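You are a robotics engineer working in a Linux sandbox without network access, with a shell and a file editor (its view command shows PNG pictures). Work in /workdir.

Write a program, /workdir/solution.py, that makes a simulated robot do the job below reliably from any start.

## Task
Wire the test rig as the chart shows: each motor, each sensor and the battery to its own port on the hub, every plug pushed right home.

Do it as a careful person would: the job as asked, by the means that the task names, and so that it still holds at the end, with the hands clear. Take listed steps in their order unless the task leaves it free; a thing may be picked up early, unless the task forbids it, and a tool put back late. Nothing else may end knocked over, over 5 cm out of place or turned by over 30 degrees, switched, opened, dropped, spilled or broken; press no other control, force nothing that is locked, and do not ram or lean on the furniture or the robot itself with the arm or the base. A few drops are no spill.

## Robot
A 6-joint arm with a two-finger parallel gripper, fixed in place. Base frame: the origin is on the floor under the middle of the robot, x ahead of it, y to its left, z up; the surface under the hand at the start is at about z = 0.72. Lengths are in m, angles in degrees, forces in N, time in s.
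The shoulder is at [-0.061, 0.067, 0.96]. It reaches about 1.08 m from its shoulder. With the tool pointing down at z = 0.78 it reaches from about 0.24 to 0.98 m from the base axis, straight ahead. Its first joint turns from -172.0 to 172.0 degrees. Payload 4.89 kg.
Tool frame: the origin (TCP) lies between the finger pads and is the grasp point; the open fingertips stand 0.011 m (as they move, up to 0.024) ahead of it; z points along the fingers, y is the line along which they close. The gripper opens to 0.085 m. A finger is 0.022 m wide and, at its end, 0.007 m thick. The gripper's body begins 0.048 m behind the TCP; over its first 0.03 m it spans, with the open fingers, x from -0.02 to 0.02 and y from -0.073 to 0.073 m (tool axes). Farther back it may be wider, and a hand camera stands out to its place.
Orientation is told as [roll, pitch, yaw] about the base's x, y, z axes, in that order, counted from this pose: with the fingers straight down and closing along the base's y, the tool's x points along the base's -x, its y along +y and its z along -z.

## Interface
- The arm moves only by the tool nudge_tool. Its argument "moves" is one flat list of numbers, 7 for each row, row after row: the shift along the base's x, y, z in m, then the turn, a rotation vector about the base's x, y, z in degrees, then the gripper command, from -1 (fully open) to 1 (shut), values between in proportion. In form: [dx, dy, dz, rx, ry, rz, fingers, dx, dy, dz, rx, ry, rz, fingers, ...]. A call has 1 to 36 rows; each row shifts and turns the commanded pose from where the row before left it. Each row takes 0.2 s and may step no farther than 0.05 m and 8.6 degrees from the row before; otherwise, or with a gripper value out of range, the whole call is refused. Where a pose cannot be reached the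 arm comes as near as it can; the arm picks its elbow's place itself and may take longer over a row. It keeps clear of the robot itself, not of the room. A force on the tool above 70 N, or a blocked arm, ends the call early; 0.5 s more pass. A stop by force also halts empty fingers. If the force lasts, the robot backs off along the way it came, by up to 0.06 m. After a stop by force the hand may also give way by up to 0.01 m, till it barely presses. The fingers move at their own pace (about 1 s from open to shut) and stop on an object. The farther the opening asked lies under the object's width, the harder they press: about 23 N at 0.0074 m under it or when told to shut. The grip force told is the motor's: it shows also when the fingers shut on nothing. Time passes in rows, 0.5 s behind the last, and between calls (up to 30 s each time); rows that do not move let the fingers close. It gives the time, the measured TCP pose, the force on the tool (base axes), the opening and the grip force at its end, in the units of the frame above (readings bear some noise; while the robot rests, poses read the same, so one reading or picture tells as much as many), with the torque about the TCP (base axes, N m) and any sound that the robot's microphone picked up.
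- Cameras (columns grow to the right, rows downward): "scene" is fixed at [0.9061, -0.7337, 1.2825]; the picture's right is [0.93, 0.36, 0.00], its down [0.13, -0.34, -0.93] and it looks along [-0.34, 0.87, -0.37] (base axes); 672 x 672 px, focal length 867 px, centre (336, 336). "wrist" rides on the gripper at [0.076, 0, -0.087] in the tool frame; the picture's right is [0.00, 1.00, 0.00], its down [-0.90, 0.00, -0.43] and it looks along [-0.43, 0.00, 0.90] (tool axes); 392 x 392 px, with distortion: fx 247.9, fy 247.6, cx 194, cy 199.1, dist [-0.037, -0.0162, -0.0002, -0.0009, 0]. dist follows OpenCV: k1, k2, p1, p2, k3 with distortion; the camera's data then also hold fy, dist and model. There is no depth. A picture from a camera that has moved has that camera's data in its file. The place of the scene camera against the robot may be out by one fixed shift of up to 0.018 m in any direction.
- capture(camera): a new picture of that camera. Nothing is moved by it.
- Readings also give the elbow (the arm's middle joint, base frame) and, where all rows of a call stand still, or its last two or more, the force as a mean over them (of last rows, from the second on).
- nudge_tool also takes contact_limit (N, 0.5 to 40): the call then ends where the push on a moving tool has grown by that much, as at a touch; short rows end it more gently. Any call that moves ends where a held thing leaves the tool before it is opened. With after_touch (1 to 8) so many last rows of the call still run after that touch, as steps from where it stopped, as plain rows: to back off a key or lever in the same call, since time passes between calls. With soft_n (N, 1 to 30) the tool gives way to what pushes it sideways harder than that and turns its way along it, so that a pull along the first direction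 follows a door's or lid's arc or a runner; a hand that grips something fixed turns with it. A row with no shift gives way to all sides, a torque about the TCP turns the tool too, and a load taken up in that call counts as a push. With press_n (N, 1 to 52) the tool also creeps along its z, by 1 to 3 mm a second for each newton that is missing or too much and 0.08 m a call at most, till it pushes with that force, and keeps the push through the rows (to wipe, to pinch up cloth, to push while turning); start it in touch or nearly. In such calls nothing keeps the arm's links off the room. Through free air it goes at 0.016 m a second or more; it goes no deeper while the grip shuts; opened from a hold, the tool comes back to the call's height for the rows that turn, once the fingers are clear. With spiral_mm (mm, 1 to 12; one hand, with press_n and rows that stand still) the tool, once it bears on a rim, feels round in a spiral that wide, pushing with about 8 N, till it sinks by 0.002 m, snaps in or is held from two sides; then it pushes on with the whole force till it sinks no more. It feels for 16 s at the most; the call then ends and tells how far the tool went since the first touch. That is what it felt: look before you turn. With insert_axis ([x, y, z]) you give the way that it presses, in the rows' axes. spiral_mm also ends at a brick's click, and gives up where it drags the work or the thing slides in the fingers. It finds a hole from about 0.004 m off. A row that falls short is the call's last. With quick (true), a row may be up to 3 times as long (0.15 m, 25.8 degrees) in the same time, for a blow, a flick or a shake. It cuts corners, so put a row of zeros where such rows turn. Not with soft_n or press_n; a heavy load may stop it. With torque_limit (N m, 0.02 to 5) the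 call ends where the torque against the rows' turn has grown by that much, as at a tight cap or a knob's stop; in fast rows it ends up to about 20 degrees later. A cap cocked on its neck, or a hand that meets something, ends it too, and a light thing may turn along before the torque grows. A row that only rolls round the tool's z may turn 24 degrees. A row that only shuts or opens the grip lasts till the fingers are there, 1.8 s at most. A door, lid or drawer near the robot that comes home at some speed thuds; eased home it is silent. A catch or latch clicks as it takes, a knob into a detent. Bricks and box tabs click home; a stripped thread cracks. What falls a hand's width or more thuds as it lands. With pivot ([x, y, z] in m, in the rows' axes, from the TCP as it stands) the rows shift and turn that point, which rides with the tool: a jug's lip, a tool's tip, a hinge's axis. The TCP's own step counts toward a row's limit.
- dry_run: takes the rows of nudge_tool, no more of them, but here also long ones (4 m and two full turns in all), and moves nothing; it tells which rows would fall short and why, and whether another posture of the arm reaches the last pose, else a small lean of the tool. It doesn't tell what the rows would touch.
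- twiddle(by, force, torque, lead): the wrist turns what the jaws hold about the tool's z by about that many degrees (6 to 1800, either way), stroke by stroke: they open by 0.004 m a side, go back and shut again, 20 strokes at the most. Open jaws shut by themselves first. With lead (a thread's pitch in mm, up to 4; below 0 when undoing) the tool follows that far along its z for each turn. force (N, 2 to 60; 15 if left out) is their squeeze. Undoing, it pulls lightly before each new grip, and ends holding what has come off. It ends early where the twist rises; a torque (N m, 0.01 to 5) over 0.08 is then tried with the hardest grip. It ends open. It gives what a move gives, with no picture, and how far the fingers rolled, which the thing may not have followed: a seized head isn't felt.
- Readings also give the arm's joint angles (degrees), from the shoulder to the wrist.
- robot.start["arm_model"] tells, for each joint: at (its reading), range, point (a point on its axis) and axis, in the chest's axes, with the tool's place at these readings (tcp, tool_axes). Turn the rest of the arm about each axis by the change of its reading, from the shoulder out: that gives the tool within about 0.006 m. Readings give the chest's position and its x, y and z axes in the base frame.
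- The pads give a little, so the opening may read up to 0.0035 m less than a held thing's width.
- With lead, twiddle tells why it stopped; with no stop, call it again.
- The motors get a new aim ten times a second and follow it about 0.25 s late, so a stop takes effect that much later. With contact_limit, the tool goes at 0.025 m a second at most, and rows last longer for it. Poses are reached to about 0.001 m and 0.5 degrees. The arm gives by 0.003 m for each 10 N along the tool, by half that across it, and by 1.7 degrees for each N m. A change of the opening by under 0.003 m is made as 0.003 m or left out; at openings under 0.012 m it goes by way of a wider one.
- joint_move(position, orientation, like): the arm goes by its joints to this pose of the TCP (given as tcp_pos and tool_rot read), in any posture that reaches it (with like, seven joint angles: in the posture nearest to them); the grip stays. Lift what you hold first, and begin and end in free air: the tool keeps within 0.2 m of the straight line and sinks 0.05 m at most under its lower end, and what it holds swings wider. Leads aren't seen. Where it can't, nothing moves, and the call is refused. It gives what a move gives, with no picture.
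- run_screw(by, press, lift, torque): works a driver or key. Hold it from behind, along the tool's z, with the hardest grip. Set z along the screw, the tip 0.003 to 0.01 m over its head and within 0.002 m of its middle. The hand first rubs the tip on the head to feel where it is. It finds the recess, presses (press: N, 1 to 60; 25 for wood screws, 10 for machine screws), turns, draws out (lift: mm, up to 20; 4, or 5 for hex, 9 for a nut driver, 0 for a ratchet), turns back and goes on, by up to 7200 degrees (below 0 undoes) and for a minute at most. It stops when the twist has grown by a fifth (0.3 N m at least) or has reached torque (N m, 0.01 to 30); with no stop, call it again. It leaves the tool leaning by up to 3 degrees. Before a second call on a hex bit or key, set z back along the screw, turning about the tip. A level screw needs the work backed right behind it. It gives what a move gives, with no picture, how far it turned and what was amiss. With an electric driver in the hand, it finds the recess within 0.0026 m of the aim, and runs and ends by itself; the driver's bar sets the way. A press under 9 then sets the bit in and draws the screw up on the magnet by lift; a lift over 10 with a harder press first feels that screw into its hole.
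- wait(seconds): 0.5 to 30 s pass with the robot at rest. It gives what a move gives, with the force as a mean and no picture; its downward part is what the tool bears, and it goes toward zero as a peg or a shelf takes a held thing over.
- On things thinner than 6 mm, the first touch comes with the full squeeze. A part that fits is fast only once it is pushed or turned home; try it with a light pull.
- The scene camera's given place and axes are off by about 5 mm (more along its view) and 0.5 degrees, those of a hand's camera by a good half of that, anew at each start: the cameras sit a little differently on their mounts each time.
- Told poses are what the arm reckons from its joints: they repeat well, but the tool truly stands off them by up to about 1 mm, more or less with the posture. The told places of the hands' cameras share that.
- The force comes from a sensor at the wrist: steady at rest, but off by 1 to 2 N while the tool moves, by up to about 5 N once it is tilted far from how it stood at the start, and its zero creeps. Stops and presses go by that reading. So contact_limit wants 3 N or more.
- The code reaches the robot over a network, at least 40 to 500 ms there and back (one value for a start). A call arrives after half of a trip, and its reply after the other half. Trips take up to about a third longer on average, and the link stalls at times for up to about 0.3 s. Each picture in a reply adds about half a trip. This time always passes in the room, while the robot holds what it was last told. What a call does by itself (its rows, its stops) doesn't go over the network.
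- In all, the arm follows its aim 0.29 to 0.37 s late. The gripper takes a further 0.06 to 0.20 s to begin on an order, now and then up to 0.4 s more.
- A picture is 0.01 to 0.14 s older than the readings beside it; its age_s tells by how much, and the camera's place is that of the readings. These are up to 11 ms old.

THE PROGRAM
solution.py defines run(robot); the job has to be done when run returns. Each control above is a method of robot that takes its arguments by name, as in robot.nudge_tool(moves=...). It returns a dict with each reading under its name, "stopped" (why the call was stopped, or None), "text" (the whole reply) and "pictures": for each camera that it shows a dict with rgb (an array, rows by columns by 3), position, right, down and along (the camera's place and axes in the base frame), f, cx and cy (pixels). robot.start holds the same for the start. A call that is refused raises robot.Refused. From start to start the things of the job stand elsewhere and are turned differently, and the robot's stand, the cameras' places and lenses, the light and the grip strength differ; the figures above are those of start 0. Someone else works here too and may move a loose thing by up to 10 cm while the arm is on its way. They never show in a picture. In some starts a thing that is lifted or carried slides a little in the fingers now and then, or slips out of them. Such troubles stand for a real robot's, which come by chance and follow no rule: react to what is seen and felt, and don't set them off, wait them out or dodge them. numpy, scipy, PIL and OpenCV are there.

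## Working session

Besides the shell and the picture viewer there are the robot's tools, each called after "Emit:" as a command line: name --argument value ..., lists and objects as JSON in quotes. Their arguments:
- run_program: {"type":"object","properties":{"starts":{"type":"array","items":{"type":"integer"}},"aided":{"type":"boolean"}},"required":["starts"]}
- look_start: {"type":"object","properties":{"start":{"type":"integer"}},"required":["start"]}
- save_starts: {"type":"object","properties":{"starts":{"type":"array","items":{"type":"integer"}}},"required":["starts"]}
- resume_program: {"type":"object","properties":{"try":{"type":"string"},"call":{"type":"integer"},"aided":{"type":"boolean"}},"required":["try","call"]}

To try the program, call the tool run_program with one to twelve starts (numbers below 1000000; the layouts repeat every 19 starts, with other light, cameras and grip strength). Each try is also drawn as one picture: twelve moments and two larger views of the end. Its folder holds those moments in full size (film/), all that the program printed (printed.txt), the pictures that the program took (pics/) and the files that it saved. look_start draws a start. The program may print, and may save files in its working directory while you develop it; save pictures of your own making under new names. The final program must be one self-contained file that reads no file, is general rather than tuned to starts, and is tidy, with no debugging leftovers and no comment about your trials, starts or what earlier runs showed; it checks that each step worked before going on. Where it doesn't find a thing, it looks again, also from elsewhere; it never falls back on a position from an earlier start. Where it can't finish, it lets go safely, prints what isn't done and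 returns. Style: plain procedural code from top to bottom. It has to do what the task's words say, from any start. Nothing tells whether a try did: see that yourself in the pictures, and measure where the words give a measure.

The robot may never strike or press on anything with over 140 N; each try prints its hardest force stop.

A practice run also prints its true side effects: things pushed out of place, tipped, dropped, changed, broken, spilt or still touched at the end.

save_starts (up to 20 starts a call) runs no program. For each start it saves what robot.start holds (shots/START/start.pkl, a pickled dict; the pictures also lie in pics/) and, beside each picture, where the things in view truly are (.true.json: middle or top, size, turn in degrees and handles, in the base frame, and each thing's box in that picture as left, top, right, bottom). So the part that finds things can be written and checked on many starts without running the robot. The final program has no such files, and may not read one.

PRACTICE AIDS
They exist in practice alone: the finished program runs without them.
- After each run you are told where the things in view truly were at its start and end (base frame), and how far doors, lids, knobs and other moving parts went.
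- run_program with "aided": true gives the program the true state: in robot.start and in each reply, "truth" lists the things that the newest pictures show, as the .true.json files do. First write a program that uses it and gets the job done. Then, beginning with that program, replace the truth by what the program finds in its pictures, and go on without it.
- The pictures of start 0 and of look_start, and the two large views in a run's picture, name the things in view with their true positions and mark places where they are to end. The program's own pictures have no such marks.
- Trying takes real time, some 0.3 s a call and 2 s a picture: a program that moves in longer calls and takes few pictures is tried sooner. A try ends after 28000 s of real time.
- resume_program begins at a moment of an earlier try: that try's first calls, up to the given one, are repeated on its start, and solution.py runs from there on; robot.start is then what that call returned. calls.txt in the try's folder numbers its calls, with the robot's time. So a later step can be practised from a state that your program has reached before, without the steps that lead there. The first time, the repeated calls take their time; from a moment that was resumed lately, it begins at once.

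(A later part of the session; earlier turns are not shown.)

```bash
cd /workdir; cat src/p3z_chart.py src/p4_map.py
```

```text
# ---------------------------------------------------------------- reading the chart

def chart_rows(view):
    """The chart's rows from the top as (colour, left label, right label); none unless all are seen."""
    lines, tint = [], view["tint"][::-1, ::-1]
    for colour in COLOURS:
        strength = cv2.morphologyEx(view["contrast"][colour][::-1, ::-1], cv2.MORPH_TOPHAT, np.ones((21, 1), np.uint8))
        coloured = (strength > 22) & (tint[..., colour] > 0.1)
        count, patches, stats, _ = cv2.connectedComponentsWithStats(coloured.astype(np.uint8))
        for i in range(1, count):
            if not (70 < stats[i, 2] < 260 and stats[i, 3] < 0.25 * stats[i, 2]):
                continue
            rows, columns = np.nonzero(patches == i)
            tints = np.percentile(tint[rows, columns], 90, axis=0)
            if tints.argmax() == colour and tints[colour] > 0.4:
                firm = columns[strength[rows, columns] > 0.5 * np.percentile(strength[rows, columns], 90)]
                ends = np.array([firm.min() - 0.5, firm.max() + 0.5])
                lines.append((colour, np.column_stack([ends, np.polyval(np.polyfit(columns, rows, 1), ends)])))
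    usual = np.median([ends[:, 0] for _, ends in lines], 0) if lines else None
    lines = sorted((line for line in lines if np.abs(line[1][:, 0] - usual).max() < 0.18 * (usual[1] - usual[0])),
                   key=lambda line: line[1][:, 1].mean())[:len(DEVICES)]
    if len(lines) < len(DEVICES):
        return []
    upright = np.float32([(x, 20 + 40 * row) for row in range(len(lines)) for x in (150, 400)])
    warp = cv2.findHomography(np.float32([ends for _, ends in lines]).reshape(-1, 2), upright)[0]
    grey = np.ascontiguousarray(view["rgb"][::-1, ::-1].mean(2), np.float32)
    sheet = cv2.warpPerspective(grey, warp, (500, 40 * len(lines)), flags=cv2.INTER_CUBIC).reshape(len(lines), 40, 500)
    return [(colour, row[8:33, 24:148], row[8:33, 403:477]) for (colour, _), row in zip(lines, sheet)]


def likeness(label, word):
    """How well a label's lettering matches a word, at whatever width and height suit it best."""
    ink = np.zeros((120, 80 * len(word) + 40), np.uint8)
    cv2.putText(ink, word, (20, 95), cv2.FONT_HERSHEY_SIMPLEX, 3, 255, 11, cv2.LINE_AA)
    if word.endswith("1"):
        stem = cv2.boundingRect(ink)[0] + cv2.boundingRect(ink)[2] - 6
        cv2.line(ink, (stem - 17, 95), (stem + 17, 95), 255, 11)
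    left, top, wide, high = cv2.boundingRect(ink)
    ink = ink[top:top + high, left:left + wide].astype(np.float32)
    best = -1.0
    for tall, stretch in itertools.product((15, 17, 19), np.arange(0.9, 1.5, 0.05)):
        size = (int(stretch * tall * wide / high), tall)
        if size[0] + 4 <= label.shape[1]:
            pattern = cv2.GaussianBlur(np.pad(cv2.resize(ink, size, interpolation=cv2.INTER_AREA), 2), (0, 0), 1.2)
            best = max(best, float(cv2.matchTemplate(label, pattern, cv2.TM_CCOEFF_NORMED).max()))
    return best


def read_column(labels, words):
    """Which word each label shows, and by how much that reading beats the next best."""
    scores = np.array([[likeness(label, word) for word in words] for label in labels])
    ranked = sorted(((scores[range(len(words)), order].sum(), order) for order in itertools.permutations(range(len(words)))), reverse=True)
    margin = ranked[0][0] - ranked[1][0] if len(ranked) > 1 else 1.0
    return [words[i] for i in ranked[0][1]], margin if ranked[0][0] > 0.5 * len(words) else 0.0


def read_chart(job):
    """The pairs of ports that the chart joins; empty if it cannot be read with certainty."""
    for x, y, z, pitch in ((-0.05, 0.0, 0.235, -61), (-0.02, 0.0, 0.245, -58), (-0.05, -0.07, 0.24, -63),
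                           (-0.05, 0.07, 0.24, -63), (-0.12, 0.0, 0.24, -66), (-0.08, 0.0, 0.29, -56)):
        move(job, (x, y, z), pitch=pitch, rest=1)
        rows, links, margins = chart_rows(look(job)), [], []
        for colour in COLOURS:
            names = ports_of(colour)
            own = [row for row in rows if row[0] == colour]
            if 2 * len(own) != len(names):
                break
            devices, first = read_column([row[1] for row in own], [name for name in names if name in DEVICES])
            sockets, second = read_column([row[2] for row in own], [name for name in names if name not in DEVICES])
            links += zip(devices, sockets)
            margins += [first, second]
        if len(links) == len(DEVICES) and min(margins) > 0.08:
            return links
    return []


# ---------------------------------------------------------------- the map of the leads

MAP_CORNER = np.array([0.03, 0.60])     # x and y of the first cell; rows run to -x, columns to -y
MAP_SHAPE = (520, 1240)
CELL = 0.001
LEVELS = (0.002, 0.0075, 0.014, 0.020, 0.026, 0.032)


def to_cell(points):
    """Map pixels (column, row) of points in the rig's frame."""
    return ((MAP_CORNER - np.asarray(points)[..., :2]) / CELL)[..., ::-1]


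def steepness(job, view, points):
    ray = points - camera_pose(job, view)[0]
    return (-ray[..., 2] / np.linalg.norm(ray, axis=-1)).astype(np.float32)


def agree(total, weights, weakest):
    """How surely a colour is at a place, from the views' weighted sum and the view that shows it least."""
    return np.minimum(total / np.maximum(weights, 1e-6)[..., None], 1.5 * weakest + 0.08)


def clutter_at(job, views, points):
    """How surely some lead is at these points, by all views that see them."""
    total, weights, weakest = 0.0, np.zeros(points.shape[:-1]), 2.0
    for view in views:
        pixels = project(job, view, points)
        weight = in_sight(view, pixels) * np.maximum(steepness(job, view, points), 0) ** 6
        weight = weight * (weight > 0.04)
        values = sample(view["tint"], pixels).max(-1, keepdims=True)
        total, weights = total + values * weight[..., None], weights + weight
        weakest = np.minimum(weakest, values + 2.0 * (weight == 0)[..., None])
    return agree(total, weights, weakest)[..., 0]


def build_map(job, views):
    """Level slices through the room over the table that tell how surely each colour is there."""
    rows, columns = np.mgrid[:MAP_SHAPE[0]:4, :MAP_SHAPE[1]:4] + 1.5
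    flat = np.dstack([MAP_CORNER[0] - rows * CELL, MAP_CORNER[1] - columns * CELL, 0 * rows])
    slices = []
    for level in LEVELS:
        total, weakest = np.zeros((*MAP_SHAPE, 3), np.float32), np.full((*MAP_SHAPE, 3), 2.0, np.float32)
        weights, witnesses = np.zeros((2, *MAP_SHAPE), np.float32)
        for view in views:
            pixels = project(job, view, flat + [0, 0, level]).astype(np.float32)
            steep = steepness(job, view, flat + [0, 0, level])
            left, top, wide, high = cv2.boundingRect((in_sight(view, pixels) & (steep > 0.62)).astype(np.uint8))
            if wide < 2 or high < 2:
                continue
            pixels, steep = (cv2.resize(coarse[top:top + high, left:left + wide], None, fx=4, fy=4) for coarse in (pixels, steep))
            part = np.s_[4 * top + 2:4 * (top + high) - 2, 4 * left + 2:4 * (left + wide) - 2]
            pixels, steep = np.ascontiguousarray(pixels[2:-2, 2:-2]), steep[2:-2, 2:-2]
            seen = in_sight(view, pixels) & (steep > 0.62)
            values = cv2.remap(view["tint"], pixels, None, cv2.INTER_LINEAR)
            weight = seen * steep ** 6
            total[part] += values * weight[..., None]
            weights[part] += weight
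            witnesses[part] += seen
            weakest[part] = np.minimum(weakest[part], values + np.float32(2) * ~seen[..., None])
        slices.append(agree(total, weights, weakest) * (witnesses >= (1 if level < 0.015 else 2))[..., None])
    slices = np.array(slices, np.float32)
    slices[:, :int(MAP_CORNER[0] / CELL) + 9, int((MAP_CORNER[1] - 0.36) / CELL):int((MAP_CORNER[1] + 0.41) / CELL)] = 0
    strongest = cv2.dilate(slices[:3].max(0), np.ones((41, 41), np.uint8))
    return np.clip(slices / np.clip(cv2.blur(strongest, (21, 21)), 0.6, 1.0), 0, 1)


def from_above(slices):
    return (slices * (1 - 4 * np.float32(LEVELS))[:, None, None, None]).max(0)


# ---------------------------------------------------------------- finding plugs

def outline_edges(job, view, colour, pose, reach):
    """Where a plug's outline is seen near that of the posed model, and the share of it that was found."""
    rounding = 0.0015
    corners = CORNERS * (BODY / 2 - rounding)
    pixels = project(job, view, on_plug(pose, corners))
    place, axes = camera_pose(job, view)
    scale = view["f"] / max((pose[:3] - place) @ axes[:, 2], 0.02)
    if pixels.min() < -50 or pixels.max() > 500:
        return None
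    hull = cv2.convexHull(pixels.astype(np.float32), returnPoints=False).ravel()
    points, normals = [], []
    for a, b in zip(hull, np.roll(hull, -1)):
        side = pixels[b] - pixels[a]
        length = np.linalg.norm(side)
        normal = np.array([side[1], -side[0]]) / max(length, 1e-6)
        normal *= np.sign(normal @ (pixels[a] - pixels.mean(0)))
        for share in (np.arange(int(length / 1.5)) + 0.5) / max(int(length / 1.5), 1):
            points.append(corners[a] + share * (corners[b] - corners[a]))
            normals.append(normal)
    if not points:
        return None
    points, normals = np.array(points), np.array(normals)
    rim = project(job, view, on_plug(pose, points)) + normals * rounding * scale
    tail = project(job, view, on_plug(pose, [[-BODY[0] / 2 - back, 0, 0] for back in np.linspace(0, 0.016, 9)]))
    usable = np.linalg.norm(rim[:, None] - tail, axis=2).min(1) > 0.0048 * scale
    usable &= in_sight(view, rim + 2 * normals)
    steps = np.arange(-reach * scale - 2.5, reach * scale + 2.5, 0.25)
    lines = rim[:, None] + steps[:, None] * normals[:, None]
    strength = sample(view["contrast"][colour], lines)
    tint = sample(view["tint"], lines)
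    fall = (strength[:, :-4] - strength[:, 4:])[:, 6:-6]
    inner, outer = tint[:, :-16], tint[:, 16:]
    clean = (inner[..., colour] - outer[..., colour] > 0.28) & (np.delete(outer, colour, 2).max(2) < 0.45)
    middle = (steps[:-4] + steps[4:])[6:-6] / 2
    best = (fall * clean * np.exp(-0.5 * (middle / (reach * scale)) ** 2)).argmax(1)
    rows = np.arange(len(rim))
    found = usable & clean[rows, best] & (fall[rows, best] > 4)
    weight = np.maximum(fall - 0.5 * fall[rows, best, None], 0) * (np.abs(middle - middle[best, None]) < 1.6)
    offset = (weight @ middle) / np.maximum(weight.sum(1), 1e-6)
    seen = rim + normals * (offset - rounding * scale)[:, None]
    return points[found], normals[found], seen[found], int(usable.sum())


def fit_plug(job, views, colour, pose, spread, reaches=(0.004, 0.0025, 0.0015)):
    """Fits a plug's pose to its outline in the views; gives the pose and the share of the outline that fits."""
    guess, spread, share = np.array(pose, float), np.array(spread, float), 0.0
    pose = guess
    for reach in reaches:
        edges = [(view, found) for view in views if (found := outline_edges(job, view, colour, pose, reach))]
        if sum(len(found[0]) for _, found in edges) < 10:
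            return pose, 0.0

        def misfit(change):
            return np.concatenate([((project(job, view, on_plug(guess + change * spread, points)) - seen) * normals).sum(1)
                                   for view, (points, normals, seen, _) in edges])

        def softened(change):
            errors = misfit(change)
            return np.append(np.sign(errors) * 0.6 * np.sqrt(np.log1p((errors / 0.6) ** 2)), 0.6 * change)

        change = least_squares(softened, (pose - guess) / spread, method="lm", max_nfev=80).x
        pose = guess + change * spread
        share = float((np.abs(misfit(change)) < 0.9).sum() / sum(found[3] for _, found in edges))
    return pose, share


def nearest_views(job, views, place, count):
    seeing = [view for view in views if in_sight(view, project(job, view, place[None, :3]))[0] and steepness(job, view, place[:3]) > 0.62]
    return sorted(seeing, key=lambda view: -steepness(job, view, place[:3]))[:count]


def likely_poses(slices, colour, most):
    """The poses at which the map looks most like a plug of this colour, each with a score."""
    top, low, above = slices[2, ..., colour], slices[1, ..., colour], from_above(slices)
    others = np.delete(above, colour, 2).max(2)
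    solid = np.maximum(top, 0.7 * others * (cv2.blur(top, (15, 15)) > 0.25)).astype(np.float32)
    rows, columns = np.nonzero((cv2.blur(top, (15, 15)) > 0.42)[::2, ::2])
    if not len(rows):
        return []
    places = MAP_CORNER - 2 * CELL * np.column_stack([rows, columns])
    parts = [(solid, 1.5, list(itertools.product((-12, -6, 0, 6, 12), (-7, 0, 7)))),
             (top, -0.45, list(itertools.product((-12, -6, 0, 6, 12), (-12, 12)))),
             (top, -0.3, [(17, -7), (17, 0), (17, 7)]),
             (top, -0.45, list(itertools.product((-17, -21), (-8, 8)))),
             (np.maximum(low, 0.6 * others), 0.6, [(-16, -2.5), (-16, 2.5), (-19, -2), (-19, 2), (-22, 0)]),
             (np.maximum(cv2.dilate(above[..., colour], np.ones((3, 3))), 0.6 * others), 0.3, [(-27, 0), (-31, 0), (-35, 0)])]
    yaws = np.arange(-180, 180, 6.0)
    scores = np.zeros((len(yaws), len(places)))
    for (i, yaw), (image, weight, offsets) in itertools.product(enumerate(yaws), parts):
        points = places[:, None] + 0.001 * np.array(offsets) @ turn(yaw)[:2, :2].T
        scores[i] += weight * sample(image, to_cell(points)).mean(1)
    found = []
    while len(found) < most and scores.max() > 1.0:
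        i, j = np.unravel_index(scores.argmax(), scores.shape)
        found.append((float(scores[i, j]), np.array([*places[j], BODY[2] / 2, yaws[i], 0, 0])))
        away = np.linalg.norm(places - places[j], axis=1)
        scores[np.ix_(np.abs(wrap(yaws - yaws[i])) < 40, away < 0.012)] = 0
        scores[:, away < (0.014 if found[-1][0] > 1.95 else 0)] = 0
    return found


def overlap(first, second):
    """The share of a plug's body that another one covers, seen from above."""
    boxes = [((1000 * pose[0], 1000 * pose[1]), (1000 * BODY[0], 1000 * BODY[1]), pose[3]) for pose in (first, second)]
    corners = cv2.rotatedRectangleIntersection(*boxes)[1]
    return 0.0 if corners is None else cv2.contourArea(cv2.convexHull(corners)) / (1e6 * BODY[0] * BODY[1])


def spot_plugs(job, views, slices, colour, count):
    """Up to count loose plugs of a colour, judged by shape, by outline and by a cable that is no finished lead's."""
    gains, candidates, plugs = spare_gains(job, slices, colour), [], []
    for score, pose in likely_poses(slices, colour, 2 * count + 6):
        if any(plug["sureness"] > 3.6 and overlap(plug["pose"], pose) > 0.25 for plug in candidates):
            continue
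        pose, share = fit_plug(job, nearest_views(job, views, pose, 4), colour, pose, (0.004, 0.004, 0.0008, 8, 2, 2), (0.004, 0.002))
        plug = dict(colour=colour, pose=pose, port=None)
        strides = follow_cable(gains, plug, 0.12)
        tail = max(1 - strides[14][2][0] / 30, 0.0)
        candidates.append(dict(plug, sureness=score + 1.2 * share + tail, cable=way_back(strides, 0), parts=(score, share, tail)))
    for plug in sorted(candidates, key=lambda plug: -plug["sureness"]):
        if plug["sureness"] > 2.0 and all(overlap(plug["pose"], other["pose"]) < 0.25 for other in plugs):
            plugs.append(plug)
    job["cands"] = candidates, plugs
    return plugs[:count]


# ---------------------------------------------------------------- tracing cables

STRIDE = 0.005


def cable_end(plug):
    return on_plug(plug["pose"], [-BODY[0] / 2 - RELIEF, 0, 0])[:2]


def cable_gains(slices, colour):
    """What a stride over each cell earns: 3 on a cable's middle, 2 where another colour may hide it."""
    above = from_above(slices)
    own = cv2.GaussianBlur(above[..., colour], (0, 0), 1.2)
    own = own / np.clip(cv2.dilate(own, np.ones((7, 7), np.uint8)), 0.5, 1.0)
    hidden = cv2.dilate(np.delete(above, colour, 2).max(2), np.ones((3, 3), np.uint8))
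    return np.maximum(5.0 * np.clip(own - 0.3, 0, 0.6), 2.0 * np.clip(2 * hidden - 0.4, 0, 1)).astype(np.float32)


def spare_gains(job, slices, colour):
    """The gains with less to earn along the leads that are plugged in at both ends."""
    gains = cable_gains(slices, colour)
    limit = np.full_like(gains, 3.0)
    for plug in job["plugs"].get(colour, ()):
        if plug["port"] in job["seated"] and plug["mate"]["port"] in job["seated"] and plug["port"] < plug["mate"]["port"]:
            cost, way = way_to(follow_cable(gains, plug, CABLE + 0.04), plug["mate"])
            if cost < 80:
                cv2.polylines(limit, [np.round(to_cell(way)).astype(np.int32)], False, 1.5, 5)
    return np.minimum(gains, limit)


def follow_cable(gains, plug, length):
    """The likely ways of a plug's cable: for each stride their places, headings, costs and earlier strides."""
    bends = np.radians(np.arange(-28, 29, 4.0))
    places = cable_end(plug) + np.outer([-0.001, 0, 0.001], heading(plug["pose"][3] + 90)[:2])
    angles, totals = np.full(3, np.radians(plug["pose"][3] + 180)), np.zeros(3)
    strides = [(places, angles, totals, np.zeros(3, int))]
    for _ in range(int(length / STRIDE)):
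        parent = np.repeat(np.arange(len(places)), len(bends))
        angles = (angles[:, None] + bends).ravel()
        stride = STRIDE * np.column_stack([np.cos(angles), np.sin(angles)])
        places = places[parent] + stride
        cost = 3.0 - (sample(gains, to_cell(places)) + sample(gains, to_cell(places - stride / 2))) / 2
        totals = (totals[:, None] + (bends / np.radians(16)) ** 2).ravel() + cost
        order = np.flatnonzero(totals < totals.min() + 35)
        order = order[np.argsort(totals[order])]
        cells = np.round(np.column_stack([places[order] / 0.002, np.degrees(angles[order]) / 8])).astype(np.int64)
        keep = order[np.sort(np.unique(cells @ [1 << 24, 1 << 12, 1], return_index=True)[1])[:1200]]
        places, angles, totals = places[keep], angles[keep], totals[keep]
        strides.append((places, angles, totals, parent[keep]))
    return strides


def way_back(strides, index):
    """The points of the way that ends at this index in the last stride."""
    points = []
    for places, _, _, parent in strides[::-1]:
        points.append(places[index])
        index = parent[index]
    return np.array(points[::-1])


def way_to(strides, plug):
    """The cost and the points of the best way that enters this plug after about one cable's length."""
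    best = (np.inf, 0, 0)
    for count in range(int((CABLE - 0.06) / STRIDE), len(strides)):
        places, angles, totals, _ = strides[count]
        ahead, aside = ((cable_end(plug) - places) @ turn(plug["pose"][3])[:2, :2]).T
        kink = wrap(np.degrees(angles) - plug["pose"][3])
        wrong = np.abs(count * STRIDE + ahead - CABLE) / 0.008
        costs = totals + (aside / 0.002) ** 2 + (kink / 18) ** 2 + np.minimum(wrong, 2) * wrong + 1e3 * (np.abs(ahead) > 0.004)
        best = min(best, (float(costs.min()), count, int(costs.argmin())))
    return best[0], way_back(strides[:best[1] + 1], best[2])
```

```bash
cd /workdir; cat src/p5_leads.py src/p6_pick.py
```

```text
# ---------------------------------------------------------------- keeping track of the leads

def all_plugs(job):
    return [plug for plugs in job["plugs"].values() for plug in plugs if plug["pose"] is not None]


def pairings(items):
    if len(items) < 2:
        yield ()
    for other in items[1:]:
        for rest in pairings([item for item in items[1:] if item != other]):
            yield ((items[0], other),) + rest


def misplaced(job, port, mate_port):
    """Whether a plug in this port is at odds with the chart, given the port of its lead's other end."""
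    return bool(port) and mate_port != job["chart"][port] and (bool(mate_port) or job["chart"][port] in job["seated"])


def folded_cost(first, second):
    """How unlike the two ends of a folded lead two plugs lie."""
    if first["pose"] is None or second["pose"] is None:
        return 10.0
    ahead, aside = (second["pose"][:2] - first["pose"][:2]) @ turn(first["pose"][3])[:2, :2]
    twist = wrap(second["pose"][3] - first["pose"][3])
    return min(20.0, (twist / 10) ** 2 + (ahead / 0.012) ** 2 + (max(abs(aside) - 0.055, 0) / 0.012) ** 2)


def moved_cost(job, before, now):
    """How unlikely it is that a plug seen now is the one that was seen before."""
    if before["port"] in job["seated"]:
        return 0.0 if before["port"] == now["port"] else 1e3
    if before["pose"] is None or now["pose"] is None:
        return 8.0
    way = np.linalg.norm(before["pose"][:2] - now["pose"][:2]) + 0.0005 * abs(wrap(before["pose"][3] - now["pose"][3]))
    return way / 0.03 if before["port"] or before.get("stirred") else 10 * (1 - np.exp(-way / 0.015)) + way / 0.025


def earlier_odds(job, plugs):
    """What each pairing of these plugs costs by all that was seen of them before."""
    numbers, colour = list(range(len(plugs))), plugs[0]["colour"]
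    if colour not in job["plugs"]:
        return {pairs: sum(folded_cost(plugs[i], plugs[j]) for i, j in pairs) for pairs in pairings(numbers)}
    moved = np.array([[moved_cost(job, before, now) for now in plugs] for before in job["plugs"][colour]])
    odds = dict.fromkeys(pairings(numbers), 1e3)
    for order in itertools.permutations(numbers):
        cost = moved[numbers, order].sum()
        for pairs, before in job["odds"][colour].items() if cost < 1e3 else ():
            now = tuple(sorted(tuple(sorted((order[i], order[j]))) for i, j in pairs))
            odds[now] = min(odds[now], before + cost)
    return odds


def update_leads(job, slices, colour, loose):
    """Takes in the plugs of a colour, traces their cables and weighs anew which two are ends of one lead."""
    plugs = [dict(colour=colour, pose=seated_pose(name), port=name) for name in ports_of(colour) if name in job["seated"]] + loose
    seen, gains, traced, ways = len(plugs), cable_gains(slices, colour), {}, []
    for i, plug in enumerate(plugs):
        strides = follow_cable(gains, plug, CABLE + 0.04)
        ways.append(way_back(strides[:int(CABLE / STRIDE) + 1], 0))
        plug.setdefault("cable", ways[i][:25])
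        traced.update({(i, j): way_to(strides, plugs[j]) for j in range(i + 1, seen)})
    plugs += [dict(colour=colour, pose=None, port=None) for _ in range(len(ports_of(colour)) - seen)]
    odds = earlier_odds(job, plugs)
    costs = {pairs: sum(min(traced.get(pair, [50.0])[0], 60.0) for pair in pairs) for pairs in odds}
    for pairs, cost in costs.items():
        excess = cost - min(costs.values())
        odds[pairs] += 0.1 * excess + np.clip(excess - 8, 0, 25)
    best = min(odds, key=lambda pairs: odds[pairs] + 15 * any(
        misplaced(job, plugs[i]["port"], plugs[j]["port"]) for pair in pairs for i, j in (pair, pair[::-1])))
    job["plugs"][colour], job["odds"][colour] = plugs, {pairs: min(cost - min(odds.values()), 60) for pairs, cost in odds.items()}
    for i, j in best:
        plugs[i]["mate"], plugs[j]["mate"] = plugs[j], plugs[i]
        if i < seen <= j:
            step = ways[i][-1] - ways[i][-2]
            place = ways[i][-1] + step / STRIDE * (BODY[0] / 2 + RELIEF)
            pose = np.array([*place, BODY[2] / 2, np.degrees(np.arctan2(step[1], step[0])), 0, 0])
            plugs[j].update(pose=pose, cable=ways[i][::-1], stirred=True, sureness=0.0)
        elif j < seen and traced[i, j][0] < 60:
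            plugs[i]["cable"], plugs[j]["cable"] = traced[i, j][1], traced[i, j][1][::-1]


def check_ports(job, views):
    """Notes which of the ports in sight hold a plug; gives, for those that stand out or askew, by how much."""
    proud = {}
    for name, (_, colour) in PORTS.items():
        home = seated_pose(name)
        near = nearest_views(job, views, home, 3)
        filled = clutter_at(job, near, on_plug(home, list(itertools.product((-0.01, -0.004), (-0.004, 0.004), [BODY[2] / 2])))).mean()
        if near and filled < 0.25 and name in job["seated"]:
            job["seated"].remove(name)
        if filled < 0.25:
            continue
        pose, share = fit_plug(job, near, colour, home, (0.003, 0.0006, 0.0004, 1.5, 1.5, 1.0), (0.004, 0.0025, 0.0015))
        if name not in job["seated"] and len(near) > 1 and filled > 0.7 and share > 0.8 and np.abs(pose - home)[1:3].max() < 0.0015:
            job["seated"].append(name)
        if name in job["seated"] and share > 0.5 and (home[0] - pose[0] > 0.0007 or abs(pose[1] - home[1]) > 0.002):
            proud[name] = float(np.clip(home[0] - pose[0], 0, 0.008))
    return proud


def survey(job, colours):
    """Looks over the ports and leads of these colours; where a plug is in doubt, again from more places."""
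    span = [PORTS[name][0] for colour in colours for name in ports_of(colour)]
    span += [y for plug in all_plugs(job) if plug["colour"] in colours for y in plug["cable"][:, 1]]
    left, right = min(max(span) + 0.03, 0.45), max(min(span) - 0.03, -0.48)
    ys = np.linspace(left, right, max(3, int((left - right) / 0.2) + 2))
    wider = np.linspace(min(left + 0.1, 0.5), max(right - 0.1, -0.52), len(ys) + 1)
    bare, before = [], set(job["seated"])
    rise(job, 0.11)
    for rows in (((-0.08, ys), (-0.25, ys)), ((-0.16, wider), (-0.02, wider))):
        for x, line in rows:
            bare += [look_from(job, (x, y, 0.19)) for y in sorted(line, reverse=bool(tool_pose(job)[1] > line.mean()))]
        job["proud"] = check_ports(job, bare)
        if any(PORTS[name][1] not in colours for name in before ^ set(job["seated"])):
            return survey(job, COLOURS)
        views = [without_seated(job, view) for view in bare]
        slices = build_map(job, views)
        wanted = {colour: len(set(ports_of(colour)) - set(job["seated"])) for colour in colours}
        loose = {colour: spot_plugs(job, views, slices, colour, wanted[colour]) if wanted[colour] else [] for colour in colours}
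        if all(sum(plug["sureness"] > 2.8 for plug in loose[colour]) == wanted[colour] for colour in colours):
            break
    job["views"], job["clutter"] = views, from_above(slices).max(2)
    for colour in colours:
        update_leads(job, slices, colour, loose[colour])


# ---------------------------------------------------------------- taking hold of a plug

DEEP, SHALLOW = 0.0025, 0.0057      # the fingertips' height over a plug's underside
HOLD = -0.002                       # the grip's place along a plug
NARROW = 0.0235                     # an opening that fits between seated plugs


def wrist_yaw(job, place, yaw):
    """The tool's yaw for jaws across this heading: facing along it where the wrist allows, else the other way."""
    yaw = wrap(yaw)
    return yaw if wrist_allows(job, place, yaw) and abs(yaw) < 150 else wrap(yaw + 180)


def tool_over(tips, yaw, lean, back=0.0):
    return tips + turn(yaw, lean)[:, 2] * (TIP + back)


def lean_for(job, poses):
    """The least lean of the tool with which the arm reaches plugs in all of these poses."""
    def spare(lean):
        yaws = [wrist_yaw(job, pose, pose[3]) for pose in poses]
        return min(spare_reach(job, tool_over(pose[:3], yaw, lean), yaw, lean) for pose, yaw in zip(poses, yaws))

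    leans = (0.0, -5.0, -10.0, -15.0, -20.0, -25.0)
    return next((lean for lean in leans if spare(lean) > 0.003), max(leans, key=spare))


def blocked(job, plug, tips, yaw, lean, opening):
    """Whether the hand, its fingertips at this place, would be out of reach or meet the rig or another plug."""
    fingers = [(x, side * (opening / 2 + out), up) for x in (-0.011, -0.004, 0.004, 0.011) for side in (-1, 1)
               for out, up in ((0.0, 0.0), (0.007, 0.0), (0.0, 0.009), (0.013, 0.009), (0.0, 0.022), (0.015, 0.022), (0.015, 0.035))]
    links = [(x, side * (opening / 2 + 0.028), 0.048) for x in (-0.017, 0.017) for side in (-1, 1)]
    points = tips + np.array(fingers + links) @ turn(yaw, lean).T
    beside = (points[:, 1] < PORTS["LEFT"][0] + 0.06) & (points[:, 1] > PORTS["RANGE"][0] - 0.06)
    if (beside & (points[:, 0] > np.where(points[:, 2] < 0.006, -0.0135, -0.003)) & (points[:, 2] < 0.066)).any():
        return True
    for other in all_plugs(job):
        if other is not plug and np.linalg.norm(other["pose"][:2] - tips[:2]) < 0.09:
            x, y, z = ((points - other["pose"][:3]) @ turn(other["pose"][3])).T
            half = np.where(np.abs(x) < BODY[0] / 2 + 0.001, BODY[1] / 2 + 0.001, 0.006)
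            if ((x > -0.023) & (x < BODY[0] / 2 + NOSE[other["colour"]]) & (np.abs(y) < half) & (z < BODY[2] / 2 + 0.001)).any():
                return True
    return spare_reach(job, tool_over(tips, yaw, lean), yaw, lean) < 0


def finger_clutter(job, views, tips, yaw, lean, alongs, inner, opening):
    """For each shift along the jaws, the area (mm2) of cable that the fingers would come down on."""
    xs = np.arange(min(alongs) - 0.013, max(alongs) + 0.0135, 0.002)
    ys = np.arange(inner, opening / 2 + 0.0145, 0.002)
    x, y, up = np.meshgrid(xs, np.append(ys, -ys), np.arange(0.0015, 0.034, 0.0025), indexing="ij")
    points = tips + np.stack([x + up * np.tan(np.radians(lean)), y, up], -1) @ turn(yaw).T
    filled = np.clip((clutter_at(job, views, points) - 0.45) / 0.2, 0, 1) * ((np.abs(y) < opening / 2 + 0.0085) | (up > 0.011))
    areas = 4 * filled.max(2).sum(1)
    return np.array([areas[np.abs(xs - along) < 0.0135].sum() for along in alongs])


def plan_grip(job, views, plug, lean=0.0, depths=(DEEP, SHALLOW)):
    """The best way to get the fingers round a plug: they come down where it is free and slide to its middle."""
    pose, alongs, options = plug["pose"], np.arange(-30, 25, 2) / 1000, []
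    yaw, way = wrist_yaw(job, pose, pose[3]), heading(pose[3])
    for depth, opening in itertools.product(depths, (0.026, 0.023)):
        tips = np.array([*pose[:2], max(pose[2] - BODY[2] / 2, 0.0) + depth])
        areas = finger_clutter(job, views, tips, pose[3], lean * (heading(yaw) @ way), alongs, BODY[1] / 2 + 0.003, opening)
        free = np.array([not blocked(job, plug, tips + along * way, yaw, lean, opening) for along in alongs])
        for along, area in zip(alongs, areas):
            hold = float(np.clip(along, -0.008, HOLD))
            passed = (alongs >= min(along, hold)) & (alongs <= max(along, hold))
            if free[passed].all() and (depth == SHALLOW or along == hold):
                cost = area + 0.1 * areas[passed].max() + 500 * abs(hold - HOLD) + 300 * abs(along - hold)
                cost += 4 * (along != hold) + 4 * (along < hold) + 2 * (depth == SHALLOW) + 1.5 * (opening < 0.025)
                options.append(dict(cost=float(cost), down=tips + along * way, hold=tips + hold * way, combs=along < hold,
                                    yaw=yaw, lean=lean, opening=opening))
    return min(options, key=lambda option: option["cost"], default=dict(cost=np.inf))


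def inspect(job, plug):
    """Looks closely at a loose plug and refines its pose; gives the views and whether it is there."""
    x, y = plug["pose"][:2]
    side = 1.0 if tool_pose(job)[1] > y else -1.0
    views = [without_seated(job, look_from(job, (min(x + ahead, 0.04), y + aside, 0.11)))
             for ahead, aside in ((0.076, 0.075 * side), (0.076, 0.0), (0.076, -0.075 * side), (-0.02, 0.0))]
    fits = [fit_plug(job, views, plug["colour"], [x, y, z, plug["pose"][3], 0, roll], (0.003, 0.003, 0.002, 8, 6, 6))
            for z, roll in ((BODY[2] / 2, 0), (BODY[1] / 2, 90))]
    pose, share = fits[int(fits[1][1] > fits[0][1] + 0.1)]
    body = on_plug(pose, [(along, across, 0.005) for along in (-0.009, 0, 0.009) for across in (-0.005, 0.005)])
    if share < 0.3 or np.linalg.norm(pose[:2] - (x, y)) > 0.008 or np.median(clutter_at(job, views, body)) < 0.5:
        return views, False
    if abs(pose[2] - BODY[2] / 2) < 0.0013 and np.abs(pose[4:]).max() < 4.5:
        pose[2], pose[4:] = BODY[2] / 2, 0.0
    plug["pose"] = pose
    return views, True


def come_down(job, tips, yaw, lean, opening):
    """Lowers the open fingers to a place; False if they met something on the way."""
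    above, goal = tool_over(tips, yaw, lean, 0.036), tool_over(tips, yaw, lean)
    move(job, (*above[:2], max(tool_pose(job)[2], 0.11)), yaw, lean, width=opening)
    move(job, above, yaw, lean, step=0.02, rest=1)
    home_in(job, above, yaw, lean)
    move(job, goal, yaw, lean, step=0.005, contact_limit=4)
    return tool_pose(job)[2] < goal[2] + 0.003


def let_go(job, opening):
    set_grip(job, opening)
    rise(job, 0.11)


def grip_plug(job, grip):
    """Shuts the fingers on a plug, gently at first; gives the opening, 0 if they did not get there or caught more than it."""
    yaw, lean = grip["yaw"], grip["lean"]
    hold = tool_over(grip["hold"], yaw, lean)
    if not come_down(job, grip["down"], yaw, lean, grip["opening"]):
        return 0.0
    if not np.allclose(grip["down"], grip["hold"]):
        move(job, hold, yaw, lean, step=0.004, contact_limit=5)
    if np.linalg.norm(tool_pose(job)[:3] - hold) > 0.006 or set_grip(job, 0.0145) > BODY[1] + 0.003:
        return 0.0
    return set_grip(job, 0.0)


def in_hand(job, pose):
    """The pose in the tool's frame of a plug that was gripped in this pose."""
    tool = tool_pose(job)
    ahead, _, up = (pose[:3] - tool[:3]) @ turn(*tool[3:])
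    return np.array([ahead, 0.0, up, 0.0, pose[4] - tool[4], 0.0])


def crowding(job, plug, places):
    """How crowded the table is round each of these places, leaving out the plug's own end of its lead."""
    clutter = np.clip(2 * job["clutter"] - 0.6, 0, 1)
    own = np.vstack([on_plug(plug["pose"], [[0.008, 0, 0]])[:, :2], plug["cable"][:16]])
    cv2.polylines(clutter, [to_cell(own).astype(np.int32)], False, 0, 12)
    cv2.circle(clutter, to_cell(plug["pose"]).astype(int).tolist(), 19, 0, -1)
    crowded = sample(cv2.GaussianBlur(clutter, (0, 0), 17), to_cell(places))
    too_far = np.array([max(0.008 - spare_reach(job, (*place, TIP)), 0) for place in places])
    return crowded + 10 * (np.maximum(places[:, 0] + 0.07, 0) + np.maximum(-0.29 - places[:, 0], 0) + too_far)


def off_line(point, starts, end):
    """How far a point is from each of the straight ways from these starts to one end."""
    ways = end - starts
    shares = np.clip(((point - starts) * ways).sum(1) / np.maximum((ways ** 2).sum(1), 1e-9), 0, 1)
    return np.linalg.norm(starts + shares[:, None] * ways - point, axis=1)


def free_pose(job, plug, ys):
    """Where to lay a plug down, at one of these y: on free table and with its cable trailing behind it."""
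    bend = plug["cable"][:35][-1]
    places = np.array(list(itertools.product(np.arange(-0.26, -0.07, 0.01), np.clip(ys, -0.47, 0.45))))
    slack = np.linalg.norm(plug["pose"][:2] - bend) - np.linalg.norm(places - bend, axis=1)
    costs = crowding(job, plug, places) + np.maximum(0.6 * slack, -0.25 * slack) + 0.3 * np.abs(places[:, 1] - np.mean(ys))
    for other in all_plugs(job):
        if other is not plug and not other["port"]:
            costs += 0.08 * np.exp(-(off_line(other["pose"][:2], places, bend) / 0.025) ** 2)
    if plug["mate"]["port"]:
        costs += np.linalg.norm(places - cable_end(plug["mate"]), axis=1) > CABLE - 0.07
    x, y = places[costs.argmin()]
    return np.array([x, y, BODY[2] / 2, np.clip(np.degrees(np.arctan2(y - bend[1], x - bend[0])), -45, 45), 0, 0])


def roll_over(job):
    """Tips the held plug, which stood on its narrow side, onto its flat one; to the other side if that failed before."""
    tool = tool_pose(job)
    roll = sorted((-56.0, 56.0), key=lambda roll: spare_reach(job, tool, tool[3], 0, roll))[job["setbacks"] % 2]
    swing = turn(tool[3]) @ (turn(0, 0, roll) - np.eye(3)) @ [0, 0, -0.018]
    back = np.array([min(tool[0], -0.1), tool[1], tool[2] + 0.02])
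    if move(job, back, tool[3], contact_limit=6):
        move(job, back - swing, tool[3], roll=roll, contact_limit=6)
    shift(job, (0, 0, -0.022), step=0.003, contact_limit=4)
    set_grip(job, 0.034)
    shift(job, turn(*tool_pose(job)[3:]) @ [0, 0, 0.03], step=0.01)
    rise(job, 0.12)


def plan_pinch(job, views, plug):
    """The place along a plug's cable, the yaw and the opening with which the fingers take that cable alone."""
    cable, options = plug["cable"], []
    others = np.vstack([other["cable"] for other in all_plugs(job) if other is not plug and other is not plug["mate"]] + [np.ones((1, 2))])
    for i in range(3, min(len(cable) - 3, 16 + 6 * job["setbacks"], 40)):
        step = cable[i - 2] - cable[i + 2]
        tips = np.array([*cable[i], 0.0017])
        yaw = wrist_yaw(job, tips, np.degrees(np.arctan2(step[1], step[0])))
        near = views + nearest_views(job, job["views"], tips, 2 if i > 10 else 0)
        shown = clutter_at(job, near, tips + np.outer(np.arange(0, 0.016, 0.002), [0, 0, 1])).max()
        company = np.exp(-(np.linalg.norm(others[:, None] - cable[i - 2:i + 3], axis=2).min() / 0.007) ** 4)
        for opening in (0.016, 0.012):
            if shown > 0.3 and not blocked(job, plug, tips, yaw, 0.0, opening):
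                area = finger_clutter(job, near, tips, yaw, 0.0, [0.0], 0.0055, opening)[0]
                variety = 15 * np.cos(0.5 * i + 2.1 * job["setbacks"]) * (job["setbacks"] > 1)
                options.append((area + 60 * company + 1.5 * i + 4 * (opening < 0.014) + variety, i, yaw, opening))
    return min(options)[1:] if options else None


def pull_free(job, views, plug):
    """Draws a plug that cannot be gripped to free table by its own cable; False if that cannot be pinched."""
    pinch = plan_pinch(job, views, plug)
    if not pinch:
        return False
    i, yaw, opening = pinch
    place, step = plug["cable"][i], plug["cable"][i + 2] - plug["cable"][i - 2]
    away = np.degrees(np.arctan2(step[1], step[0]))
    swings = np.arange(-60, 61, 15) * (1.0 if i < 8 else 0.5)
    pulls = np.array([length * heading(away + swing) for length in (0.04, 0.06, 0.08, 0.1) for swing in swings])
    costs = crowding(job, plug, plug["pose"][:2] + pulls[:, :2]) + 0.3 * np.linalg.norm(pulls, axis=1)
    costs += 10 * np.maximum(place[0] + pulls[:, 0] + 0.05, 0)
    if plug["mate"]["port"]:
        costs += np.linalg.norm(place + pulls[:, :2] - cable_end(plug["mate"]), axis=1) > CABLE - i * STRIDE - 0.04
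    pull, back = pulls[costs.argmin()], 0.02 * heading(away)
    come_down(job, np.array([*place, 0.0017]), yaw, 0.0, opening)
    pinched = 0.001 < set_grip(job, 0.0) < 0.0085
    note("  pinch", i, round(job["reply"]["gripper_width"] * 1000, 1), (pull[:2] * 1000).round())
    if pinched:
        if shift(job, back + [0, 0, 0.005], step=0.003, contact_limit=4):
            shift(job, pull - back + [0, 0, 0.009], step=0.003, contact_limit=4)
        shift(job, (0, 0, TIP + 0.004 - tool_pose(job)[2]), step=0.005, contact_limit=4)
        plug["pose"] = plug["pose"] + [*(tool_pose(job)[:2] - place), 0, 0, 0, 0]
    let_go(job, 0.016)
    return pinched
```

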